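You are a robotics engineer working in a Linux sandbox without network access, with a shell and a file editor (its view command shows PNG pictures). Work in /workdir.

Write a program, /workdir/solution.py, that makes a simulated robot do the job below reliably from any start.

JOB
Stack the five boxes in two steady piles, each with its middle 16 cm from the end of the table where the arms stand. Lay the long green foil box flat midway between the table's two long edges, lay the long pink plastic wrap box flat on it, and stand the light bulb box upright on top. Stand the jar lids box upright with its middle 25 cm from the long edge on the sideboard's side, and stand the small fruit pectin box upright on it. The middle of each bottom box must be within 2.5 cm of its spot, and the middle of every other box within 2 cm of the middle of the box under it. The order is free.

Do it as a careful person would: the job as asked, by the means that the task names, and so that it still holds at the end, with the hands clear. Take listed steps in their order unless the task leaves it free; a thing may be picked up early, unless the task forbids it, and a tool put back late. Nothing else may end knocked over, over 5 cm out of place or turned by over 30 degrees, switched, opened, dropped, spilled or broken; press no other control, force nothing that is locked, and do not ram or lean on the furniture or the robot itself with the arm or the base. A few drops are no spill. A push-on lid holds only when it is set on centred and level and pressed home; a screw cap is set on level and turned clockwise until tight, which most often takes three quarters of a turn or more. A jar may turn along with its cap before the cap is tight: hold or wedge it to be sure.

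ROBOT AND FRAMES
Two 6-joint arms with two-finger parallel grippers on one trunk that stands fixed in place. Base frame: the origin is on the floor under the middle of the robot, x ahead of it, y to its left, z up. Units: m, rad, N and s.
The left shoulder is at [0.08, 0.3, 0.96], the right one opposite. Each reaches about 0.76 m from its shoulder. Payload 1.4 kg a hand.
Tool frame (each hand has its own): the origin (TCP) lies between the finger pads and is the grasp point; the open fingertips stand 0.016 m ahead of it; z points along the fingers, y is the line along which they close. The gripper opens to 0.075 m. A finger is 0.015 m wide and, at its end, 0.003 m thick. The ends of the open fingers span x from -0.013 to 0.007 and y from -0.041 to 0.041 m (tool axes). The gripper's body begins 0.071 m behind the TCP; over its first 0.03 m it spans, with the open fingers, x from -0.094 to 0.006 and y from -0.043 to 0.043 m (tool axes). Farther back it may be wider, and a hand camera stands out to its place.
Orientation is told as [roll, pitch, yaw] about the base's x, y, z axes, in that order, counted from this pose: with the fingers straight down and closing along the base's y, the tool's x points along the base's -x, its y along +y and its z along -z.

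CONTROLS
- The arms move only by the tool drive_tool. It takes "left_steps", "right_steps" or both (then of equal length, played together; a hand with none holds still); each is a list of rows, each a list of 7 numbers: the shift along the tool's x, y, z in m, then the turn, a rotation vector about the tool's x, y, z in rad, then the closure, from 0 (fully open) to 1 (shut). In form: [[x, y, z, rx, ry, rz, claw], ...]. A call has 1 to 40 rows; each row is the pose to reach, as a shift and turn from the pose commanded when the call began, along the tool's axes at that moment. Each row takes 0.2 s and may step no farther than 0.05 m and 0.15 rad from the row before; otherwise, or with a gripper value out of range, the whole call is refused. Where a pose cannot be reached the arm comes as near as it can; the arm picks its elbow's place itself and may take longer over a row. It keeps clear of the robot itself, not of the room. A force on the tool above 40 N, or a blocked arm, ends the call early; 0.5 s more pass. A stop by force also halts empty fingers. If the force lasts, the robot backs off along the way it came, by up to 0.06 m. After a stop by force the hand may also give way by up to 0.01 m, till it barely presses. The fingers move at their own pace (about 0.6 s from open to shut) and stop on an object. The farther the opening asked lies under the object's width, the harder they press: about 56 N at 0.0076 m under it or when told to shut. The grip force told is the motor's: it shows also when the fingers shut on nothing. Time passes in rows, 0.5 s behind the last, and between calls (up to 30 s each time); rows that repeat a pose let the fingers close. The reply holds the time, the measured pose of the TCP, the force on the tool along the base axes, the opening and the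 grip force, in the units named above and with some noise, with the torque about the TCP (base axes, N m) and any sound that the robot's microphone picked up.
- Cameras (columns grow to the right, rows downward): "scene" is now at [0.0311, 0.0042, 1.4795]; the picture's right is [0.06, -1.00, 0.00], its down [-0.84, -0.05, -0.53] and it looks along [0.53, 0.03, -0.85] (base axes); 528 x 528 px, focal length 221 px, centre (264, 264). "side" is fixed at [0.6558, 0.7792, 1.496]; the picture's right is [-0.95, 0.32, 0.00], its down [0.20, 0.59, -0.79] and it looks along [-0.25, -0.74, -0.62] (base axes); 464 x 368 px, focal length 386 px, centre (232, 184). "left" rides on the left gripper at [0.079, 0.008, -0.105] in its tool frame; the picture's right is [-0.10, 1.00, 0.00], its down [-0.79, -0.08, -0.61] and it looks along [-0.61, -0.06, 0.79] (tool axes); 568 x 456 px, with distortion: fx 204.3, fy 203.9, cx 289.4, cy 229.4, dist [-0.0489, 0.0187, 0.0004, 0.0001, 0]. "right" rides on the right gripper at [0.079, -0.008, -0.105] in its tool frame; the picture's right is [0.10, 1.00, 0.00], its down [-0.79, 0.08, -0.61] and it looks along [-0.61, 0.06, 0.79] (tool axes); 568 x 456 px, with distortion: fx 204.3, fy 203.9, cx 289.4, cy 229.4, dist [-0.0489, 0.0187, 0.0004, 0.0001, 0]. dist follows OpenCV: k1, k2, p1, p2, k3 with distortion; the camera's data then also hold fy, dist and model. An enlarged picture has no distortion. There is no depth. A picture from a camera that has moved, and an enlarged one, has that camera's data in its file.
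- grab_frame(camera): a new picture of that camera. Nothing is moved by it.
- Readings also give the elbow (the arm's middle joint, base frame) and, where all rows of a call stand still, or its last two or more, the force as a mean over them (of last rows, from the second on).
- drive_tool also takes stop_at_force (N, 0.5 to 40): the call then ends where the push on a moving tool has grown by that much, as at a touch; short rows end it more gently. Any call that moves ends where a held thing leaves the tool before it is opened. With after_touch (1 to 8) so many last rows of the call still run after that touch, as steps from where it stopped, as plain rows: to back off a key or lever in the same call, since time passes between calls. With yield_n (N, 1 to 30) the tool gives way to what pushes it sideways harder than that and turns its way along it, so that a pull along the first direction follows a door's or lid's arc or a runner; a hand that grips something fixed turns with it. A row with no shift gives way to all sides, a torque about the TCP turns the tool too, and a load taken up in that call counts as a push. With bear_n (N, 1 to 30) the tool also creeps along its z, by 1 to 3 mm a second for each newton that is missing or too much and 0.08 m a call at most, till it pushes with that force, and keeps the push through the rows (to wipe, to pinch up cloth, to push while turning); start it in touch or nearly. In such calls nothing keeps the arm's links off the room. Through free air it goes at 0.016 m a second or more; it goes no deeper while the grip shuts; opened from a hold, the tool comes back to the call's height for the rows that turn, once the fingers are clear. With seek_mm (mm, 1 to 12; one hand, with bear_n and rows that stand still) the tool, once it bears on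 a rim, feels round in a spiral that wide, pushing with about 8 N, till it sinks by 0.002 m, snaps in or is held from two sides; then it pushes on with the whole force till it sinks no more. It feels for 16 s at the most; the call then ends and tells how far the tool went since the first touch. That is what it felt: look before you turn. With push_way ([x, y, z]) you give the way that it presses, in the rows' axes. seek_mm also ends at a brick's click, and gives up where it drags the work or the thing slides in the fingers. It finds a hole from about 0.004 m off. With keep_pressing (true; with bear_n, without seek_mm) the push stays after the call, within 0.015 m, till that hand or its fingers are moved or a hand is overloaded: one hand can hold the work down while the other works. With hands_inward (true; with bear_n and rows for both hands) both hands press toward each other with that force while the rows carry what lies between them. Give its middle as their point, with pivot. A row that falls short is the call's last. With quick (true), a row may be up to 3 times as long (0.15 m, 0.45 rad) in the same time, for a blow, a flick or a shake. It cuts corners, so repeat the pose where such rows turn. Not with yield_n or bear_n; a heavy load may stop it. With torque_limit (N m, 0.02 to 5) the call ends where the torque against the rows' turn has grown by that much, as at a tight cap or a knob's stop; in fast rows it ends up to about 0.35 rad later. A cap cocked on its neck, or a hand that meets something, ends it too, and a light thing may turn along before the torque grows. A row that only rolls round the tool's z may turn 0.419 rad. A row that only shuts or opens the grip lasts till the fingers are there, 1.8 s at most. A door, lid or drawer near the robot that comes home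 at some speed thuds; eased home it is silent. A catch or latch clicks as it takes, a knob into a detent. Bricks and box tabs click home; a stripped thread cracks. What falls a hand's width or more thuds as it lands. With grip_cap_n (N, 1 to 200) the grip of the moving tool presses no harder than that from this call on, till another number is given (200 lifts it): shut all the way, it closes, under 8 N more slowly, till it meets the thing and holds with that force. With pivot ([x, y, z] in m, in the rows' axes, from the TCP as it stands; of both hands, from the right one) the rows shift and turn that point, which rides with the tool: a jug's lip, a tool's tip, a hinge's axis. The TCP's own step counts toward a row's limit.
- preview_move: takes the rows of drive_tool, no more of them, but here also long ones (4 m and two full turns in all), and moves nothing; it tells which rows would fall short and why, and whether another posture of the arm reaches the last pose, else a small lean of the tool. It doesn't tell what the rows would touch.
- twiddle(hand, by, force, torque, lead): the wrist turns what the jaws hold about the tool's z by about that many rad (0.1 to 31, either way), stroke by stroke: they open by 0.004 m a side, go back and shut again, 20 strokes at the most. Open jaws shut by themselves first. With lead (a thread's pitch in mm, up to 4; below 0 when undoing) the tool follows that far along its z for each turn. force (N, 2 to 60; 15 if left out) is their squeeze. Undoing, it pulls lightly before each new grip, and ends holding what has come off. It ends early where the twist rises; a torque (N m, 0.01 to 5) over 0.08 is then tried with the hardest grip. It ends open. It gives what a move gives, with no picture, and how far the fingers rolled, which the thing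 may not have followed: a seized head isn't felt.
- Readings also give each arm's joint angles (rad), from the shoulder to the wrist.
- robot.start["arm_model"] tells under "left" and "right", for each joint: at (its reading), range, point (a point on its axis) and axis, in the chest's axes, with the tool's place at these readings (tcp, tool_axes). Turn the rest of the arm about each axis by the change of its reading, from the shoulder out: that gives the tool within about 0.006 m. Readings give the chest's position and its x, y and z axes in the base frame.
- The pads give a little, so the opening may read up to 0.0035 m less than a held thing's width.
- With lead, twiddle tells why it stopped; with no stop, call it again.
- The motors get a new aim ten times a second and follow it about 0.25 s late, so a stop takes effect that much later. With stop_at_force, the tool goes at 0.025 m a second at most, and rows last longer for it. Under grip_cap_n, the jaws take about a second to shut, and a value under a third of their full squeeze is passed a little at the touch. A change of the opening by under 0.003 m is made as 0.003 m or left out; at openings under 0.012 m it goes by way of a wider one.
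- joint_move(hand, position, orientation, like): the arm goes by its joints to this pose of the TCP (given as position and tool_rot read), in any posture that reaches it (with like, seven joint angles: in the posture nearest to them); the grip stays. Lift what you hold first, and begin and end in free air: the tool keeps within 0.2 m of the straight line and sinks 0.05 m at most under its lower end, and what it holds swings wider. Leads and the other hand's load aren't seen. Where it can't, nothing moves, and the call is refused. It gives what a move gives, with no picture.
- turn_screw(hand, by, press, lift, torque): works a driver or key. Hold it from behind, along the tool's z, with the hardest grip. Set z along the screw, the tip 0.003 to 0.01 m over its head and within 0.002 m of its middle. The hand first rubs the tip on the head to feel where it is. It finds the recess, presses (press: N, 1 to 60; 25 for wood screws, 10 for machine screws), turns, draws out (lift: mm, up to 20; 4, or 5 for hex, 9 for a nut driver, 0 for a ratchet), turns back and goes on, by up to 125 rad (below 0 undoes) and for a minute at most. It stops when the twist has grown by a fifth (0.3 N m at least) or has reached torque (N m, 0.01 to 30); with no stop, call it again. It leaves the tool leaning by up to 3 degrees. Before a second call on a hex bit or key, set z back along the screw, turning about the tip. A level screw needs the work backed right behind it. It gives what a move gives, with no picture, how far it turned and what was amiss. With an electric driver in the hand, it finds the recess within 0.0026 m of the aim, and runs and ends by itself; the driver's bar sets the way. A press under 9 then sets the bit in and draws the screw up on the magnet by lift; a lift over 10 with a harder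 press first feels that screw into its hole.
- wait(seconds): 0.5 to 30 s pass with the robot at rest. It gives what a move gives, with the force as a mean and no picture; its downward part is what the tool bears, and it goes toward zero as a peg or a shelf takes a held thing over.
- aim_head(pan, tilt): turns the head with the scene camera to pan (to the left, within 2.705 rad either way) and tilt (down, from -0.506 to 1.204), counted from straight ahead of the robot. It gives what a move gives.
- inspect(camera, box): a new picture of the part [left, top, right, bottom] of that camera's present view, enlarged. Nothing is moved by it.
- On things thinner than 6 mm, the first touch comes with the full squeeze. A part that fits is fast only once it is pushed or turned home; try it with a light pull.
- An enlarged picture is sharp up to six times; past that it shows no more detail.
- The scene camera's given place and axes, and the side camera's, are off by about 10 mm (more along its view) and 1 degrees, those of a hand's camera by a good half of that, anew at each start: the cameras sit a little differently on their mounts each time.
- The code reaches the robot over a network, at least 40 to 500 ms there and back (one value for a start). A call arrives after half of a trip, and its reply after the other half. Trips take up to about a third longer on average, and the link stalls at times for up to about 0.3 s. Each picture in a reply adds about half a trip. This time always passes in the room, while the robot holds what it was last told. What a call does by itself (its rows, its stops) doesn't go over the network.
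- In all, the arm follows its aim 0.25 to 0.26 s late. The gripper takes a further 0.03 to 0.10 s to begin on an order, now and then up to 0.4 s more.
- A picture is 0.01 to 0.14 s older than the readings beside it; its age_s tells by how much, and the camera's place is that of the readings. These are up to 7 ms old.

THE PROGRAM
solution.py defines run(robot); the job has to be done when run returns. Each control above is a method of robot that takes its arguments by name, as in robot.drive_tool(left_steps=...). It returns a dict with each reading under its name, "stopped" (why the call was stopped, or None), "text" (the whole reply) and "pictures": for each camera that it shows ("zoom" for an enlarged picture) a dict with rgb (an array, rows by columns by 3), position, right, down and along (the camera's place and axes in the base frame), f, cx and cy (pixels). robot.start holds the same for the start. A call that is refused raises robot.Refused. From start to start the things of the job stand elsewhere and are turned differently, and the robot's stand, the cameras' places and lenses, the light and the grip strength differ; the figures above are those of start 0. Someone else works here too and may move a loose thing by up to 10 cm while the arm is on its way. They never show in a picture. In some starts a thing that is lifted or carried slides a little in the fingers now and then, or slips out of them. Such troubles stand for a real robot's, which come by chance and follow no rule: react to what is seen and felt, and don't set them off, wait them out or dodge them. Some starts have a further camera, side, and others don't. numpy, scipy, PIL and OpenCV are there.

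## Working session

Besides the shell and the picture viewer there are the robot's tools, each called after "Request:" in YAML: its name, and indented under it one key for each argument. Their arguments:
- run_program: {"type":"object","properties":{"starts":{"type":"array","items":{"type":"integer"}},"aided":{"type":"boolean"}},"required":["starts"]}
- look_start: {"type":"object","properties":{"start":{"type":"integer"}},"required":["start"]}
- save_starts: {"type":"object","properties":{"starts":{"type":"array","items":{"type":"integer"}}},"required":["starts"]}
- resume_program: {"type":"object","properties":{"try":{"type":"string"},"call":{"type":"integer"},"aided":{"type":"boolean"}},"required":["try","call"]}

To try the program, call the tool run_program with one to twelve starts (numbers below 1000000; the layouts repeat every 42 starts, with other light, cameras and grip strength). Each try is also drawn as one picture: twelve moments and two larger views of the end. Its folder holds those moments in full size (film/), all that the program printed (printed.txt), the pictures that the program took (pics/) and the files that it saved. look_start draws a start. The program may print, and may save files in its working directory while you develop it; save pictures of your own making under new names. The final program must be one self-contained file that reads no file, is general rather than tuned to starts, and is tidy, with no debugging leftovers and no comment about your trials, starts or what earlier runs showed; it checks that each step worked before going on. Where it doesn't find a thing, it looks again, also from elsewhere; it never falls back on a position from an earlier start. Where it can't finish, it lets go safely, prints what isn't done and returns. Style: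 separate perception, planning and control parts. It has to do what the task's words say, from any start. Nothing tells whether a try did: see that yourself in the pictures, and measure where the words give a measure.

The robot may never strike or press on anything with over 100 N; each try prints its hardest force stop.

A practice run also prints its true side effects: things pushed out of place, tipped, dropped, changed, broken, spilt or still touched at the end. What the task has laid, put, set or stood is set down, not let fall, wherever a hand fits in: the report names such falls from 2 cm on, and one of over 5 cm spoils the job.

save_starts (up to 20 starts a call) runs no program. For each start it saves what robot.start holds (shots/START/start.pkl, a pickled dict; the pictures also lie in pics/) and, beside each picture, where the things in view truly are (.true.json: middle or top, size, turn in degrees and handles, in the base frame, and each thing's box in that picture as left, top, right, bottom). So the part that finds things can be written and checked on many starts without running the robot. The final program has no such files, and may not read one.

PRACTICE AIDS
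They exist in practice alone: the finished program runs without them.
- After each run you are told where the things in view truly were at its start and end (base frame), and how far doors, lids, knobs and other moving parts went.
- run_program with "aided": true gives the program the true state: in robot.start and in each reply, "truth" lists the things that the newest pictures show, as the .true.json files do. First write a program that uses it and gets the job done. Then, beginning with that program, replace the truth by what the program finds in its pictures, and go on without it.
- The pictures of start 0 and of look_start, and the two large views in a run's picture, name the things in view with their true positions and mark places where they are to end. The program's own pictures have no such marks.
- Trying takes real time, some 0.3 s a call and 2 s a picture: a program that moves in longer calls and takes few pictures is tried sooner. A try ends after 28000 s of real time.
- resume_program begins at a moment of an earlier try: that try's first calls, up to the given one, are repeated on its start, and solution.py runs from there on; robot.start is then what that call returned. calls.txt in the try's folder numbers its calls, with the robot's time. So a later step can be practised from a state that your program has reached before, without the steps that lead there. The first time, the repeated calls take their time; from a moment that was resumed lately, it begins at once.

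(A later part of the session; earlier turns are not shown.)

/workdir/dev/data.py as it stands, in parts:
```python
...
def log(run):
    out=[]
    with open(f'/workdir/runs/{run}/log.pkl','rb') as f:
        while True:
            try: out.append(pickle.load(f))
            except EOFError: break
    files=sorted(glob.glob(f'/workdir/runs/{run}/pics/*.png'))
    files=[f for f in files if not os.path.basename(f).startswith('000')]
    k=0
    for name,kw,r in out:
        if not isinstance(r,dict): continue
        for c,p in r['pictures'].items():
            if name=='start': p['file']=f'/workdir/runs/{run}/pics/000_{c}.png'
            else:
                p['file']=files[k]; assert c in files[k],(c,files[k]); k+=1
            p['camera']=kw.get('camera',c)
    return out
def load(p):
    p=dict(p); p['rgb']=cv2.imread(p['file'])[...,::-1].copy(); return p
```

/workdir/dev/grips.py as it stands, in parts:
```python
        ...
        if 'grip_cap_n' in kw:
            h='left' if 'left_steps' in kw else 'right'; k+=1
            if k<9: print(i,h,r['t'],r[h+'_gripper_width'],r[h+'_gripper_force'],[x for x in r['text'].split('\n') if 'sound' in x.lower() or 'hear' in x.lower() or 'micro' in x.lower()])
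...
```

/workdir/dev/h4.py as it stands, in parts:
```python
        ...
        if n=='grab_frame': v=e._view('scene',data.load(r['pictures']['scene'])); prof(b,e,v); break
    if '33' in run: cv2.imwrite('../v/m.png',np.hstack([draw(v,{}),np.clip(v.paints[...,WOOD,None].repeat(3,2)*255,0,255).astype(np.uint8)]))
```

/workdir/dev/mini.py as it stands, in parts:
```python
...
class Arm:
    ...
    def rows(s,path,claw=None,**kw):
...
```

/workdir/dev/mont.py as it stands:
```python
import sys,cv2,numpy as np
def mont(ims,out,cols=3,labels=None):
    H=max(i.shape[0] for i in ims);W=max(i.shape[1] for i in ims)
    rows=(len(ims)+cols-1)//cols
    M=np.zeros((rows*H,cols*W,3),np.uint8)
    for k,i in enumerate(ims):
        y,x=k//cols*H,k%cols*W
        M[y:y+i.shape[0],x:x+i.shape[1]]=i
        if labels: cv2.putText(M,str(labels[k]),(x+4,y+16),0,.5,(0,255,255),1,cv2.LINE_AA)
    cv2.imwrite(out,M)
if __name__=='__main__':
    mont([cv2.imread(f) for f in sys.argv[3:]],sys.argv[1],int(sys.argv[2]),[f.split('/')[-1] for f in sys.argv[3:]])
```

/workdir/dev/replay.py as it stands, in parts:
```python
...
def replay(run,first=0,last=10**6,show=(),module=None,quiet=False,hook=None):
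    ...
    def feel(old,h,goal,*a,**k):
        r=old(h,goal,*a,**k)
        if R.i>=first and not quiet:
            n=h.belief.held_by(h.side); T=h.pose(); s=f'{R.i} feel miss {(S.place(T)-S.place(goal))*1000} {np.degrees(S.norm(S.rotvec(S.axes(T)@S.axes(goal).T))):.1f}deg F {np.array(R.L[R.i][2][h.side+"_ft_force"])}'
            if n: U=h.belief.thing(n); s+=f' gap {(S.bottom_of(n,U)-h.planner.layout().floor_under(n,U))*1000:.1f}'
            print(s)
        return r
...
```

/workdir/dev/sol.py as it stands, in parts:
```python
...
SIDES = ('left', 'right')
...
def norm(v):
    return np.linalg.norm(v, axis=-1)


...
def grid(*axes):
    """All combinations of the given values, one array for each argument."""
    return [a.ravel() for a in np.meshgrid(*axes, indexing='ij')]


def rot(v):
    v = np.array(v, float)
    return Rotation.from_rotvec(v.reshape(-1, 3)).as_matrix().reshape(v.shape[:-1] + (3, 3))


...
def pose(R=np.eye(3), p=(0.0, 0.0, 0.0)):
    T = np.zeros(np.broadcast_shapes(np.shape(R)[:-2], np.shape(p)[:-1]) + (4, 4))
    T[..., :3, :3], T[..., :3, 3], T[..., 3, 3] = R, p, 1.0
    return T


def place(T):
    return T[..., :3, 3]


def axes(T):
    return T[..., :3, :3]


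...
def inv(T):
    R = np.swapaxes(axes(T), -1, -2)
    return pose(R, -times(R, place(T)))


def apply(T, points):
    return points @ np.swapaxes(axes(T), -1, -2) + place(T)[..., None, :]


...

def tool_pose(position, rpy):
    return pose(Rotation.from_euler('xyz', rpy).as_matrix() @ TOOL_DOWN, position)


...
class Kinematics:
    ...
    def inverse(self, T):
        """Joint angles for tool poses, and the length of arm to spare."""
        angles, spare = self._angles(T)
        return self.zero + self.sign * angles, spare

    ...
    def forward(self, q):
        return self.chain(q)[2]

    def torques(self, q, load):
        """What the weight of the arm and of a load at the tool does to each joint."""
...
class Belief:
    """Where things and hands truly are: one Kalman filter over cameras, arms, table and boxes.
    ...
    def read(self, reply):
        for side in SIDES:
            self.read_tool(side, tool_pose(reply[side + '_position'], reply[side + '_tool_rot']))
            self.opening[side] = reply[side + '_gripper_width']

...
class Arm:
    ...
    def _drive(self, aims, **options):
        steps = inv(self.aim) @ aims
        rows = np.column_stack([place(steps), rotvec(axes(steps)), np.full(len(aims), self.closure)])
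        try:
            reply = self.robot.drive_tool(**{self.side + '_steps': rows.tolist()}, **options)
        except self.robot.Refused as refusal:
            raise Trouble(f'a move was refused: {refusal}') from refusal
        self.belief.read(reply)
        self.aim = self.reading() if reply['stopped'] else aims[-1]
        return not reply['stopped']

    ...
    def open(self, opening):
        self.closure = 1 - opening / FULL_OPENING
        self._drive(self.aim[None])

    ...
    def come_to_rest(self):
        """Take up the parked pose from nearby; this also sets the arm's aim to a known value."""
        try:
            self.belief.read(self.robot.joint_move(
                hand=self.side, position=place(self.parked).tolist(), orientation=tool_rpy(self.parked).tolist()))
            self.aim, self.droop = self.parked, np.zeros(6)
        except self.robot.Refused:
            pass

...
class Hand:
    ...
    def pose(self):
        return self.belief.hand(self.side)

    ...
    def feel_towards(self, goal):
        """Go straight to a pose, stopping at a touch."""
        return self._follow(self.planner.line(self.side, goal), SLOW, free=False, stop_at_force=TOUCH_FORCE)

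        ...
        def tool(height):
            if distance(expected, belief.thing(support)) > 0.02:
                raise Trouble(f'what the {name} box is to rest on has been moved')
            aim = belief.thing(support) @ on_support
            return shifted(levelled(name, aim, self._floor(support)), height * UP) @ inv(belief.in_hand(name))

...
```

View /workdir/v/m.png

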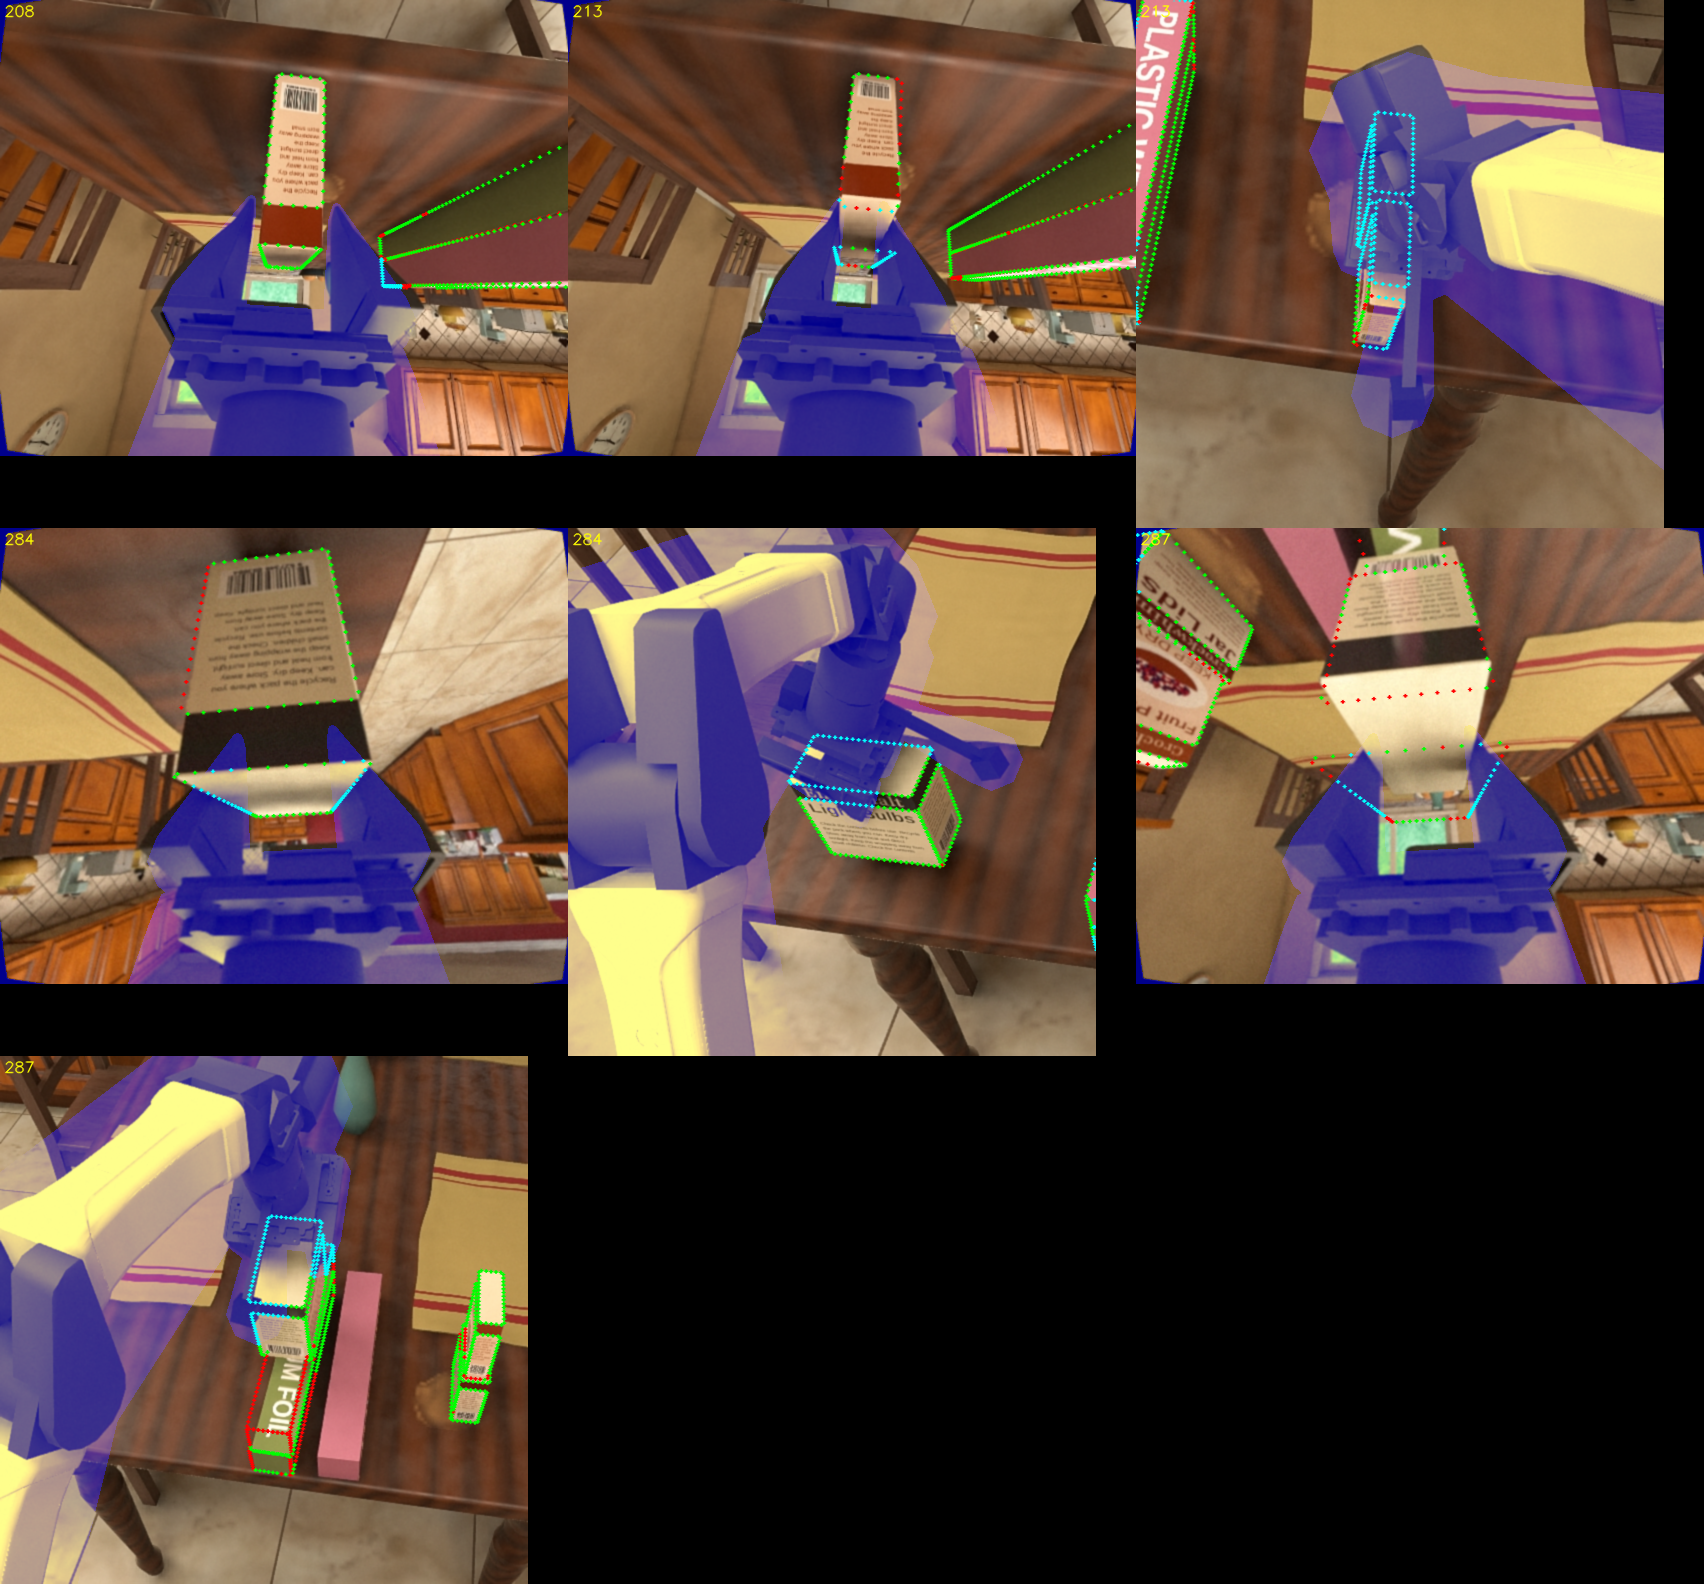

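```bash
cd /workdir/dev; export OMP_NUM_THREADS=1 OPENBLAS_NUM_THREADS=1; cat > fr.py <<'E'
import sys,glob,os,data,pickle
from sol import *
np.set_printoptions(precision=1,suppress=True,linewidth=200)
out=[]
for run in sorted(glob.glob('../runs/0[01][19]_*')):
    if not os.path.exists(run+'/log.pkl'): continue
    L=data.log(os.path.basename(run)); b=Belief(L[0][2]); aim={}; held={h:0 for h in SIDES}
    for i,(n,kw,r) in enumerate(L[1:],1):
        if isinstance(r,str) or 't' not in r: continue
        q0=dict(b.joints); b.read(r)
        if n=='joint_move': aim[kw['hand']]=tool_pose(kw['position'],kw['orientation'])
        if n=='drive_tool':
            h='left' if 'left_steps' in kw else 'right'; rows=np.array(kw[h+'_steps']); A=b.arms[h]
            if h not in aim: continue
            T=aim[h]@pose(rot(rows[:,3:6]),rows[:,:3]); qa=A.inverse(np.vstack([aim[h][None],T]))[0]; aim[h]=T[-1]
            if r['stopped']: aim[h]=A.forward(b.joints[h]); continue
            held=rows[-1,6]==1
            out.append(dict(run=os.path.basename(run),i=i,h=h,held=held,guard='stop_at_force' in kw,qa=qa,q0=q0[h],q=b.joints[h],tau=A.torques(b.joints[h],0),tl=A.torques(b.joints[h],1)-A.torques(b.joints[h],0),F=r[h+'_ft_force']))
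pickle.dump(out,open('../v/fr.pkl','wb'))
import matplotlib; matplotlib.use('Agg'); import matplotlib.pyplot as plt
fig,ax=plt.subplots(4,6,figsize=(18,11))
runs=sorted({o['run'] for o in out})
for a,run in zip(ax,[r for r in runs if r.startswith('011')][::2]):
    for j in range(6):
        for o in out:
            if o['run']==run and o['h']=='left' and not(o['held'] and o['guard']):
                d=o['qa'][-1,j]-o['qa'][max(-6,-len(o['qa'])),j]; mv=o['q'][j]-o['q0'][j]
                if abs(mv)>.002 and d*mv>0 and (np.diff(o['qa'][-6:,j])*d>=0).all(): a[j].plot(o['tau'][j] if j in(1,2,3) else o['q'][j],(o['qa'][-1,j]-o['q'][j])*1000,('r' if d>0 else 'b')+('x' if o['held'] else 's' if o['guard'] else '.'))
        a[j].grid(); a[j].set_title(f'{run} j{j}')
plt.tight_layout(); plt.savefig('../v/m.png',dpi=85)
E
python fr.py
```

```text
Traceback (most recent call last):
  File "/workdir/dev/fr.py", line 20, in <module>
    import matplotlib; matplotlib.use('Agg'); import matplotlib.pyplot as plt
    ^^^^^^^^^^^^^^^^^
ModuleNotFoundError: No module named 'matplotlib'
```

View /workdir/v/m.png

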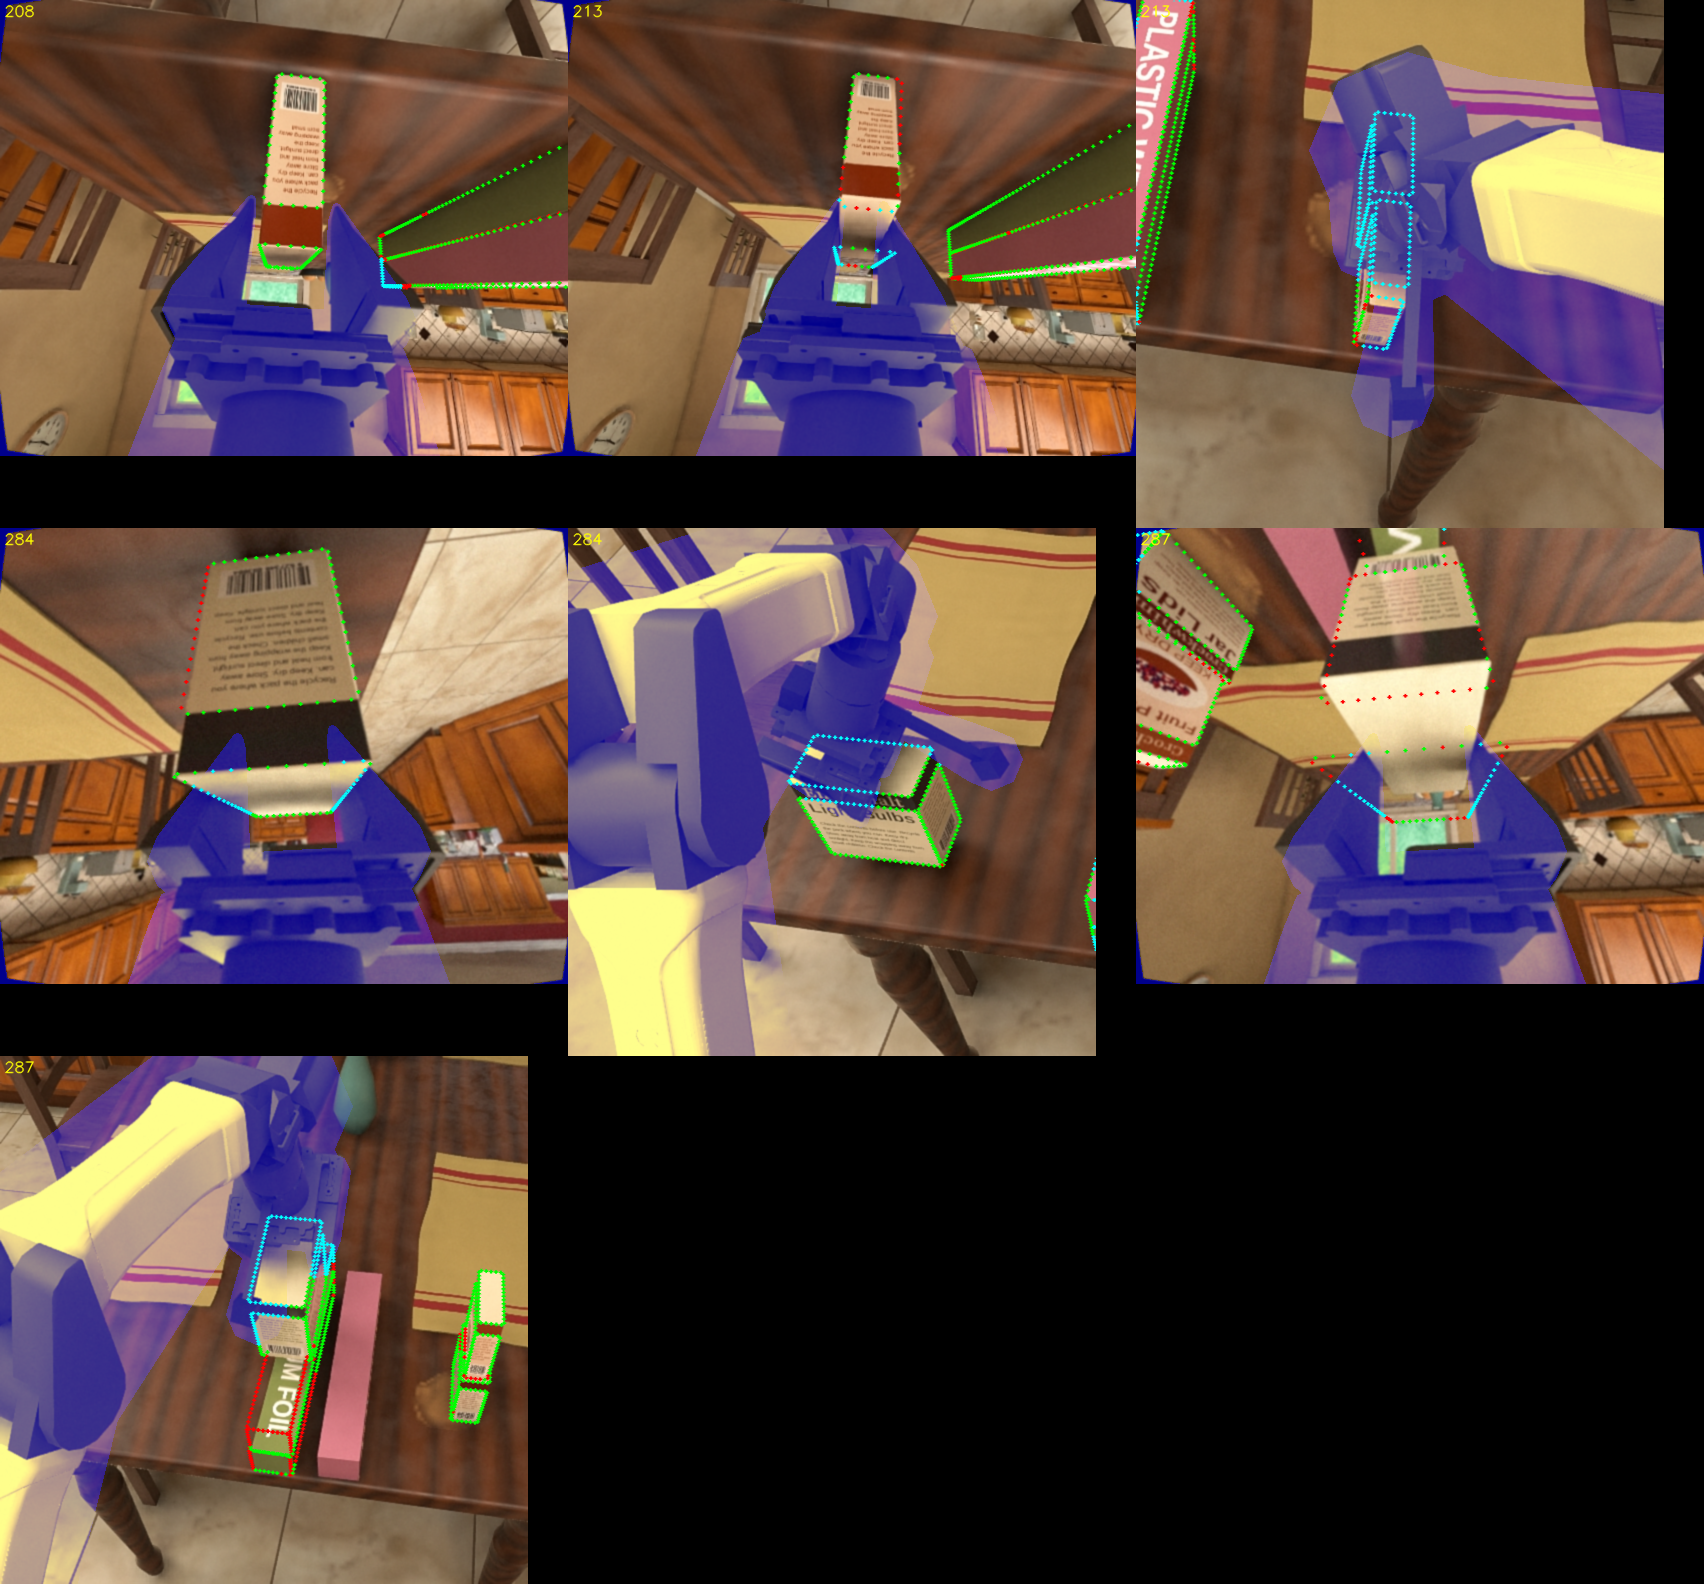

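```bash
cd /workdir/dev; export OMP_NUM_THREADS=1 OPENBLAS_NUM_THREADS=1; cat > fr2.py <<'E'
import pickle,numpy as np
np.set_printoptions(precision=1,suppress=True,linewidth=200)
out=pickle.load(open('../v/fr.pkl','rb'))
for run in sorted({o['run'] for o in out})[4:]:
  for h in('left',):
    s=run[4:]+' '
    for j in range(6):
        X=[];y=[]
        for o in out:
            if o['run']==run and o['h']==h and not(o['held'] and o['guard']):
                qa=o['qa'][:,j]; d=qa[-1]-qa[max(-6,-len(qa))]; mv=o['q'][j]-o['q0'][j]
                if abs(mv)>.002 and d*mv>0 and (np.diff(qa[-6:])*d>=0).all() and (abs(d)>.02 or len(qa)<=6):
                    g=np.sign(d); X.append([g,1,o['held']*o['tl'][j]]+([g*abs(o['tau'][j]),o['tau'][j]] if j in(1,2) else [])); y.append((qa[-1]-o['q'][j])*1000)
        X=np.array(X);y=np.array(y); c=np.linalg.lstsq(X,y,rcond=None)[0]; s+=f'| {c} {np.std(y-X@c):.1f} '
    print(s)
for o in out:
    if o['run']=='011_start0' and 78<=o['i']<=88: print(o['i'],o['guard'],len(o['qa']),'slack0',(o['qa'][0]-o['q0'])*1000,'dq',(o['q']-o['q0'])*1000,'slack',(o['qa'][-1]-o['q'])*1000,o['tau'][1:3])
E
python fr2.py
```

```text
start0 | [ 3.2 -0.3  0. ] 2.0 | [ 4.1  3.5 -1.   0.9 -0.4] 4.7 | [-1.1 10.9 -2.4  1.8 -2.5] 8.2 | [ 4.5 -0.6 -7.3] 4.8 | [  6.5  -0.7 -39.9] 2.6 | [  4.3  -1.5 -69.6] 3.0 
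start1 | [ 3.6 -1.1  0. ] 2.1 | [-2.6 -1.3 -2.4  1.7 -0.1] 3.7 | [  0.3 -18.4  -1.8   0.8   3.6] 6.5 | [  4.9  -0.1 -17.5] 5.5 | [ 4.6 -0.4 -8.5] 3.2 | [    3.2    -1.6 -1254. ] 2.6 
start4 | [ 3.  -0.6  0. ] 2.5 | [ 0.2 -1.2 -2.1  1.4 -0.1] 3.7 | [ 10.1 -11.3  -1.7  -0.8   2.1] 7.3 | [  3.6  -2.1 -16. ] 6.0 | [  5.2  -0.6 -36.4] 4.3 | [  3.5  -1.  236.7] 3.1 
start5 | [ 2.6 -1.1  0. ] 1.8 | [ 3.7  0.9 -1.4  0.7 -0.2] 6.2 | [-47.7 -15.5  -3.1  10.2   2.9] 7.8 | [  5.5  -1.1 -12.1] 6.9 | [  5.5   0.8 -14.2] 3.1 | [   3.8   -0.3 -458.7] 2.6 
start6 | [ 3.2 -0.3  0. ] 2.1 | [ 3.  -2.5 -1.9  1.   0.1] 5.4 | [ -6.7 -18.5  -3.    2.4   3.5] 8.5 | [  4.8   1.2 -14. ] 5.9 | [  5.4  -0.  -16.2] 2.7 | [ 4.1  0.1 86. ] 2.5 
start7 | [3.8 0.2 0. ] 2.6 | [ 1.7 -0.1 -2.1  1.1 -0.1] 5.4 | [ 53.5 -18.8  -2.6  -9.    3.3] 9.1 | [  5.    0.4 -21. ] 9.1 | [  4.9  -0.1 -32.8] 3.9 | [  3.4  -0.6 -79.4] 2.7 
start8 | [ 2.7 -0.5  0. ] 1.7 | [ 4.4 -5.3 -2.9  0.6  0.6] 5.7 | [ 13.2 -12.8  -1.4  -1.7   2.1] 7.3 | [  6.3  -0.2 -22.5] 5.0 | [ 5.4 -0.4 -3.2] 2.8 | [   3.8   -0.1 -100.6] 2.7 
start9 | [ 3.1 -0.5  0. ] 2.1 | [ 7.3  3.6 -1.1  0.6 -0.6] 6.4 | [-13.1  30.5  -1.    3.5  -6.4] 9.5 | [  5.3   0.2 -10.4] 7.7 | [  4.9   0.1 -20.4] 3.2 | [  4.1   0.8 155.7] 3.1 
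78 False 2 slack0 [-0.  -2.6  0.6  0.   3.  -0. ] dq [ 0.5 -0.1  0.1 -0.   0.   0.5] slack [-0.5 -2.5  0.5  0.   2.9 -0.5] [5.3 4.8]
79 False 19 slack0 [-0.5 -2.5  0.5  0.   2.9 -0.5] dq [ 874.6  232.5 -257.7 -546.5  100.6  219.6] slack [ 5.   8.5 -7.7 -5.7  8.   2.7] [7.9 5.5]
80 False 19 slack0 [ 5.   8.5 -7.7 -5.7  8.   2.7] dq [ 301.6  521.9 -194.4 -120.   -54.2  -67.8] slack [ -2.1  11.7 -13.8  13.7  -8.4  -6.8] [11.4  5.4]
82 False 11 slack0 [ -2.1  11.7 -13.8  13.7  -8.4  -6.8] dq [ -6.  132.4 -69.3 -58.8  -1.  -10.5] slack [-4.8 10.2 -6.1 -7.7 -9.2 -3. ] [12.   5.4]
85 True 12 slack0 [-4.8 10.2 -6.1 -7.7 -9.2 -3. ] dq [  -8.7  199.3 -175.6  -38.5   -6.2   -3.4] slack [ -3.8   7.8  11.8 -10.1  -7.1  -4.2] [12.8  5.4]
87 True 5 slack0 [ -3.8   7.8  11.8 -10.1  -7.1  -4.2] dq [ -1.5   2.7  38.6 -16.2  -1.    0.4] slack [-3.3  3.1 -8.7  4.6 -6.9 -5.3] [12.8  5.3]
```

```bash
cd /workdir/dev; export OMP_NUM_THREADS=1 OPENBLAS_NUM_THREADS=1; cat > fr3.py <<'E'
import pickle,numpy as np
np.set_printoptions(precision=0,suppress=True,linewidth=200)
out=pickle.load(open('../v/fr.pkl','rb'))
k=0
for o in out:
    if o['run']=='011_start0' and 36<=o['i']<=135 and len(o['qa'])>4:
        qa=o['qa']; print(o['i'],o['h'][0],'G' if o['guard'] else ' ','H' if o['held'] else ' ',len(qa)-1,'q2 %.2f'%o['q'][2],'last',(qa[-1]-qa[-4])[1:4]*1000,'dq',(o['q']-o['q0'])[1:4]*1000,'slack',(qa[-1]-o['q'])[1:4]*1000)
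E
python fr3.py
```

```text
37 r     25 q2 1.51 last [-63.  72.  25.] dq [-651.  746.  268.] slack [-5.  3.  5.]
41 r     16 q2 1.77 last [  11.   51. -102.] dq [ -28.  268. -646.] slack [10.  6. -8.]
42 r     16 q2 2.05 last [142. -21. -34.] dq [ 213.  272. -608.] slack [ 9. -4. -6.]
44 r     10 q2 2.00 last [ 45. -18. -30.] dq [ 167.  -44. -134.] slack [ 15. -18.   1.]
47 r G   13 q2 1.85 last [ 46. -33. -16.] dq [ 251. -153. -112.] slack [ 13. -13.  -2.]
51 r   H 7 q2 1.83 last [-29. -12.  41.] dq [-33. -15.  97.] slack [-28. -19.  -7.]
52 r   H 6 q2 1.82 last [-15.  -4. -11.] dq [-15.  -9.   6.] slack [-28. -14. -36.]
53 r   H 4 q2 1.82 last [ -7.  12. -18.] dq [ -3.   3. -10.] slack [-31.  -4. -40.]
56 r   H 17 q2 0.72 last [ 153. -302.  165.] dq [  566. -1105.   641.] slack [  8. -36.  -7.]
59 r   H 5 q2 0.74 last [ 10.  28. -31.] dq [ 13.  30. -41.] slack [  2. -13. -19.]
61 r   H 4 q2 0.72 last [-1.  1. 15.] dq [ 13. -24.  30.] slack [-12.   8. -34.]
62 r   H 4 q2 0.75 last [-18.  15. -24.] dq [ -4.  31. -36.] slack [-28. -10. -23.]
63 r   H 4 q2 0.73 last [ -6. -16.  12.] dq [ -5. -22.  22.] slack [-27. -10. -25.]
64 r G H 7 q2 0.77 last [ 14.  24. -37.] dq [  8.  37. -57.] slack [  1.   3. -34.]
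67 r G H 5 q2 0.78 last [ 6.  6. -6.] dq [ -6.  18. -18.] slack [  8. -12. -20.]
72 r     15 q2 1.03 last [-40.  35.  12.] dq [-241.  247.  -19.] slack [ -9. -15.  20.]
73 r     22 q2 0.70 last [-31.  70.   1.] dq [-554. -327.  858.] slack [ -3. -12.  11.]
74 r     22 q2 1.50 last [-43.  96.   1.] dq [-361.  802.   16.] slack [-9.  2.  8.]
79 l     18 q2 1.25 last [ 26. -28. -60.] dq [ 233. -258. -546.] slack [ 8. -8. -6.]
80 l     18 q2 1.06 last [103. -24.  22.] dq [ 522. -194. -120.] slack [ 12. -14.  14.]
82 l     10 q2 0.99 last [ 38. -23. -14.] dq [132. -69. -59.] slack [10. -6. -8.]
85 l G   11 q2 0.81 last [ 48. -46.  -3.] dq [ 199. -176.  -39.] slack [  8.  12. -10.]
87 l G   4 q2 0.85 last [-1. 15. -2.] dq [  3.  39. -16.] slack [ 3. -9.  5.]
89 l     12 q2 1.02 last [-39.  26.  14.] dq [-187.  162.   41.] slack [-17.   7.   4.]
90 l     17 q2 1.27 last [-47.  28.  61.] dq [-499.  258.  212.] slack [-14.   5.   5.]
91 l     17 q2 1.52 last [-61.  36.  79.] dq [-411.  247.  524.] slack [-7.  0.  7.]
96 l     16 q2 1.21 last [ 45. -39. -53.] dq [ 351. -302. -413.] slack [ 11. -11.  -2.]
97 l     16 q2 1.08 last [ 92.   6. -13.] dq [ 398. -134. -256.] slack [ 17. -12.   4.]
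99 l     10 q2 0.99 last [ 43. -31. -12.] dq [140. -88. -62.] slack [ 19. -18.   2.]
100 l     4 q2 0.98 last [4. 9. 8.] dq [  9. -12.  11.] slack [13.  4.  0.]
103 l     4 q2 0.99 last [-13.  11. -11.] dq [-1. 10. -6.] slack [-0. 11. -8.]
104 l G   12 q2 0.85 last [ 47. -45.  -3.] dq [ 186. -145.  -47.] slack [ 20. -19.   1.]
108 l   H 7 q2 0.77 last [-11. -34.  45.] dq [ -6. -52.  92.] slack [-20. -12.  -7.]
109 l   H 5 q2 0.77 last [-14.  -4. -12.] dq [ -5.  -3. -15.] slack [-25. -12. -11.]
112 l   H 14 q2 1.01 last [-53.  97. -38.] dq [-240.  243.   30.] slack [-36.  14. -26.]
115 l   H 4 q2 1.06 last [ -2.  41. -53.] dq [ -7.  45. -52.] slack [-29.  12. -26.]
117 l   H 4 q2 1.03 last [ 23. -42.  38.] dq [  3. -30.  29.] slack [ -4. -16.  -4.]
118 l   H 4 q2 1.02 last [  9. -10.   7.] dq [  4. -11.  10.] slack [ -1. -12.  -9.]
119 l   H 4 q2 1.02 last [ 6. -0. -9.] dq [ 4. -2. -7.] slack [ -1. -10. -12.]
120 l G H 6 q2 1.06 last [ 10.  29. -33.] dq [  4.  46. -45.] slack [  9.   6. -24.]
125 l     12 q2 1.10 last [-30.   4.  26.] dq [-132.   46.   76.] slack [-15.   0.  10.]
126 l     16 q2 1.37 last [-27.  17.  48.] dq [-499.  269.  246.] slack [-11.   3.   6.]
127 l     16 q2 1.51 last [-36.  23.  65.] dq [-225.  135.  401.] slack [-7.  7.  4.]
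132 r     20 q2 1.09 last [ 62. -42.  -3.] dq [ 627. -431.  -28.] slack [ 6.  2. -5.]
134 r     11 q2 1.30 last [ 12.  32. -35.] dq [ -12.  213. -194.] slack [ 8.  8. -9.]
```

```bash
cd /workdir/dev; export OMP_NUM_THREADS=1 OPENBLAS_NUM_THREADS=1; cat > slides.py <<'E'
import sys,glob,os,data
from sol import *
np.set_printoptions(precision=0,suppress=True,linewidth=200)
for run in sorted(glob.glob('../runs/'+sys.argv[1]+'*')):
    L=data.log(os.path.basename(run)); tool={}; held=None; tr={}; out=[]; t=0
    for i,(n,kw,r) in enumerate(L):
        if isinstance(r,str): continue
        if 't' in r: tool={h:tool_pose(r[h+'_position'],r[h+'_tool_rot']) for h in SIDES}; t=r['t']; last=r
        if r['pictures']: tr.update({data.short[x['name']]:x for x in r.get('truth',[]) if x['name'] in data.short and 'centre' in x})
        if n=='drive_tool':
            h='left' if 'left_steps' in kw else 'right'
            if 'grip_cap_n' in kw:
                name=min(tr,key=lambda k:norm(np.array(tr[k]['centre'])-place(tool[h]))); held=(h,name); ref=apply(inv(tool[h]),np.array([tr[name]['centre']]))[0]; t0=t
            elif held and held[0]==h and kw[h+'_steps'][-1][6]<1: held=None
        elif held and r['pictures'] and any(data.short.get(x['name'])==held[1] for x in r['truth']):
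            h,name=held; p=apply(inv(tool[h]),np.array([tr[name]['centre']]))[0]
            if norm(p-ref)>.005: out.append(f"{name}@{i} t+{t-t0:.0f} {axes(tool[h])@(p-ref)*1000} tilt{tr[name]['tilt']} h{(tr[name]['foot_top_z'][0]-.76)*1000:.0f} F{last[h+'_gripper_force']}")
            ref=p
    if out: print(run[8:],' | '.join(out))
E
python slides.py 011; python slides.py 009; grep -B9 -A12 "Planning anew" /tmp/r9.txt | cut -c1-150
```

```text
011_start1 lids@130 t+9 [  3. -10.  -1.] tilt1 h19 F19.1
011_start4 lids@184 t+9 [  2. -10.  -3.] tilt1 h27 F18.8 | bulbs@251 t+11 [ 4.  5. -2.] tilt1 h120 F10.5
011_start6 foil@100 t+10 [-2. -6.  1.] tilt1 h22 F30.5 | wrap@135 t+8 [ 3.  9. -1.] tilt0 h79 F34.7 | lids@174 t+10 [ 0.  6. -1.] tilt1 h22 F20.6 | bulbs@246 t+12 [ 8. 15. -3.] tilt1 h123 F7.9
011_start7 pectin@212 t+2 [  3.   2. -15.] tilt10 h1 F16.0 | bulbs@286 t+12 [  2.   4. -26.] tilt8 h94 F7.9 | bulbs@315 t+7 [  0.  -2. -28.] tilt3 h0 F9.6
011_start8 foil@92 t+10 [-2.  1. -5.] tilt0 h24 F27.1
011_start9 foil@100 t+8 [-2. -7.  1.] tilt2 h11 F32.8 | wrap@134 t+8 [-0.  5. -1.] tilt1 h80 F31.8 | pectin@199 t+2 [  4.   1. -18.] tilt4 h1 F13.9 | bulbs@277 t+14 [ 8. -0. -2.] tilt8 h136 F10.5 | bulbs@294 t+40 [ 1. -5.  0.] tilt8 h31 F9.3 | bulbs@309 t+62 [ 0. -6. -1.] tilt7 h28 F9.5 | bulbs@319 t+76 [ 2. -4.  4.] tilt8 h0 F7.7 | bulbs@349 t+4 [ 1.  1. -7.] tilt2 h14 F14.2 | bulbs@352 t+9 [-3.  8. -7.] tilt0 h119 F12.9 | bulbs@360 t+18 [ 7. -2.  8.] tilt2 h102 F13.3
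009_start0 bulbs@212 t+32 [ 4.  8. -5.] tilt34 h189 F37.4
009_start1 wrap@226 t+10 [ 1.  5. -0.] tilt1 h81 F49.7 | lids@267 t+9 [ 2. -9. -1.] tilt2 h17 F50.3
009_start2 lids@181 t+10 [ 2. -6. -1.] tilt2 h15 F41.8
009_start3 foil@97 t+12 [ 4. -7. -2.] tilt1 h28 F40.2 | lids@235 t+4 [ -0.   2. -10.] tilt2 h13 F40.1 | lids@238 t+9 [ 2. -5.  1.] tilt1 h25 F39.9 | lids@243 t+15 [ -2.  -1. -14.] tilt0 h0 F39.9
186 s p764/98 f73/79 w90/66 l755/98
== 186 pectin right tilt 30 off 0 open 58 cost 0.7 from [ 462. -190.  809.] to [553. -80. 898.]
189 r p262/87 f173/92 w324/54[-7. -0. -1.]t0/0 l261/91
192 r p374/100 f164/92 w304/96 l240/97
192 s p296/100 l573/82
194 feel miss [-1. -0.  1.] 0.3deg F [-3. -2.  1.]
195 r p475/66 f96/76 w191/63 l287/85
200 r f130/88 w258/86 l425/90 p*371/50[-15.   0.  16.]t1/4
200 s l559/89 p*257/100[-11.   1.  -0.]t4/4
Planning anew: the right hand has no way to where it should go.
203 r f154/91 w263/100 l440/96 p*388/100[-11.   0.  -0.]t2/2
203 s l563/87 p*287/100[-11.   1.  -1.]t2/2
205 r f145/95 w252/99 l436/92 p*388/100[-11.   0.  -1.]t0/1
206 feel miss [-1.  1.  8.] 0.2deg F [4. 2. 8.] gap 2.6
208 r f140/91 w256/91 l416/94 p*300/100[-11.   2.  -1.]t0/1
208 s l573/84 p*265/100[-11.   1.  -1.]t0/1
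209 feel miss [0. 1. 8.] 0.2deg F [2. 0. 7.] gap 2.9
211 r f139/91 w257/85 l423/92 p*300/100[-11.   2.  -1.]t0/0
211 s l573/82 p*265/100[-11.   2.  -1.]t0/0
213 r f134/91 w247/90 l302/94 p494/95
218 s t1138/80 b306/98 f141/81 w266/80 l210/97 p212/98
219 s f441/94 w843/86
--
278 s f272/89 w325/90 l339/94 p397/89 b*227/76[  3.  -5. -16.]t0/8
282 l l264/94 p360/81 b*435/35[  3.  -5. -16.]t0/8
284 l l264/94 p361/84 b*485/38[  3.  -5. -16.]t0/8
284 s f334/91 w370/80 l319/83 p156/24[-10.   0.  -1.]t0/0 b*266/67[ -0.  -4. -14.]t1/8
288 feel miss [1. 1. 3.] 0.2deg F [-0. -0.  0.] gap -2.3
290 l l251/100 p333/91 b*381/11[  0.  -3. -13.]t0/8
290 s f273/90 w292/93 l348/88 p412/78 b*213/27[  0.  -3. -13.]t0/8
292 l l250/100 p331/81 b*405/14[  0.  -3. -14.]t0/8
292 s f335/94 w355/84 l311/81 p107/34[-9.  0. -1.]t0/0 b*261/32[  0.  -3. -14.]t0/8
Planning anew: the bulbs box is not where it was.
295 l f151/98 w394/97 l105/75 p127/90 b*472/17[  0.  -3. -14.]t0/8
295 s f346/94 w669/96 b*300/43[  0.  -3. -14.]t0/8
297 l f151/98 w388/99 l104/88 p127/91 b*546/40[  1.  -3. -14.]t0/8
297 s f346/91 w669/94 b*300/33[  1.  -3. -14.]t0/8
Setting aside: the bulbs box is not where it was.
300 l f209/99 w416/100 p69/100 b*575/35[  1.  -2. -14.]t0/7
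300 s f210/95 w493/100 b*368/38[  1.  -2. -14.]t0/7
302 l f210/100 w422/100 p69/100 b*587/24[  1.  -2. -14.]t0/7
302 s f210/95 w493/100 b*368/38[  1.  -2. -14.]t0/7
Setting aside: the bulbs box is not where it was.
305 l f141/98 w390/98 b*602/54[  0.  -4. -13.]t1/8
305 s f358/91 w680/94 b*305/49[  0.  -4. -13.]t1/8
```

```bash
cd /workdir/dev; export OMP_NUM_THREADS=1 OPENBLAS_NUM_THREADS=1; awk '$1+0>=255 && $1+0<=280 || $1+0>=312 || /^==/' /tmp/r9.txt | cut -c1-130 | tail -48; python - <<'E'
import data
L=data.log('011_start7')
print([[t for t in r['truth'] if 'wrap' in t['name']] for n,kw,r in L[-3:]][0])
E
python replay.py 011_start9 1000 280 -i 269,275,278 >/dev/null; python -c "
import cv2; i=cv2.imread('/workdir/v/m.png'); cv2.imwrite('/workdir/v/m.png',cv2.resize(i,None,fx=.8,fy=.8,interpolation=cv2.INTER_AREA))"
```

```text
== 118 wrap left tilt 15 off 0 open 70 cost 0.1 from [505. 272. 784.] to [551. 150. 834.]
== 149 lids right tilt 35 off 0 open 65 cost 2.7 from [ 596. -255.  805.] to [550. -81. 805.]
== 186 pectin right tilt 30 off 0 open 58 cost 0.7 from [ 462. -190.  809.] to [553. -80. 898.]
== 220 pectin right tilt 30 off 0 open 58 cost 0.7 from [ 463. -191.  808.] to [552. -79. 899.]
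== 253 bulbs left tilt 50 off 0 open 75 cost 6.3 from [610. 536. 816.] to [552. 149. 916.]
256 l b432/15[-3.  0. -1.]t1/0
258 l b539/93
258 s b68/81
263 l b650/92
263 s b139/94
267 feel miss [1. 1. 5.] 0.5deg F [-8. -2. -1.]
268 l b420/92
269 feel miss [1. 1. 9.] 0.8deg F [ 3. -0.  1.]
270 l b420/89
275 l b*330/24[ 6. -1. -2.]t9/1
275 s b*263/32[ 6. -1. -2.]t9/1
278 l l221/100 p332/90 b*444/37[  3.  -6. -18.]t0/8
278 s f272/89 w325/90 l339/94 p397/89 b*227/76[  3.  -5. -16.]t0/8
312 l f252/74 w429/81 b*596/40[  0.  -3. -13.]t1/7
312 s f68/100 w249/100 b*421/48[  0.  -3. -13.]t1/7
315 l f205/99 w407/100 b*604/56[ 2. -4.  6.]t11/8
315 s f268/96 w567/100 b*358/29[ 2. -4.  6.]t11/8
319 l f229/100 w405/99 b*578/33[ 2. -1.  3.]t1/8
321 l f229/100 w405/98 b*584/26[ 2. -1.  4.]t1/8
321 s f277/97 w577/90 b*333/56[ 1. -2. -2.]t2/8
325 feel miss [3. 1. 8.] 1.4deg F [-1.  1.  3.] gap 2.7
327 l f212/99 w406/97 b*604/49[-1. -1. -2.]t1/2
327 s f281/97 w586/95 b*390/96[-4. -0. -3.]t1/2
329 l f221/100 w410/90 b611/65
334 s t1176/79 f138/86 w266/82 l175/89 p206/84 b310/99
335 s f441/94 w843/86 b898/97
== 335 bulbs left tilt 25 off 0 open 75 cost 0.8 from [523. 315. 816.] to [551. 149. 916.]
338 l f248/100 w512/100 l182/93 p58/26[-9. -0. -1.]t0/0 b538/100
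341 l f265/100 w484/100 l94/100 b654/100
341 s f263/97 w562/90 b608/98
343 feel miss [-0. -0.  1.] 0.3deg F [-7. -0.  0.]
344 l f246/100 w371/76 b728/100
350 l f263/92 w452/99 b*741/85[-5. -1. -2.]t3/2
350 s f259/97 w553/100 b*395/100[-5. -0. -2.]t3/2
353 l w95/100 l468/100 p434/72 b*733/85[-7. -0. -4.]t1/1
353 s f265/95 w346/88 l331/96 p392/84 b*256/97[-7.  0. -3.]t1/1
355 l w72/100 l482/100 p425/69 b*733/85[-5.  0. -1.]t0/1
359 feel miss [3. 1. 3.] 0.4deg F [10. -4.  4.] gap -2.3
361 l w84/48[-7. -0. -1.]t1/0 l484/44[-9. -1. -2.]t0/0 p350/44[-10.   0.  -1.]t0/0 b*648/98[-8.  1. -5.]t1/1
361 s f275/90 w344/86 l345/91 p409/80 b*243/93[-7.  0. -4.]t1/1
363 l w84/100 l463/100 p384/60 b759/97
368 s t1180/81 f143/76 w187/84 l174/94 p207/84 b329/90
369 s f453/91 w591/64 b1044/99
[{'name': 'box of plastic wrap', 'centre': [0.562, 0.149, 0.835], 'size': [0.05, 0.31, 0.05], 'yaw': -88.0, 'tilt': 90, 'foot_top_z': [0.81, 0.86]}]
```

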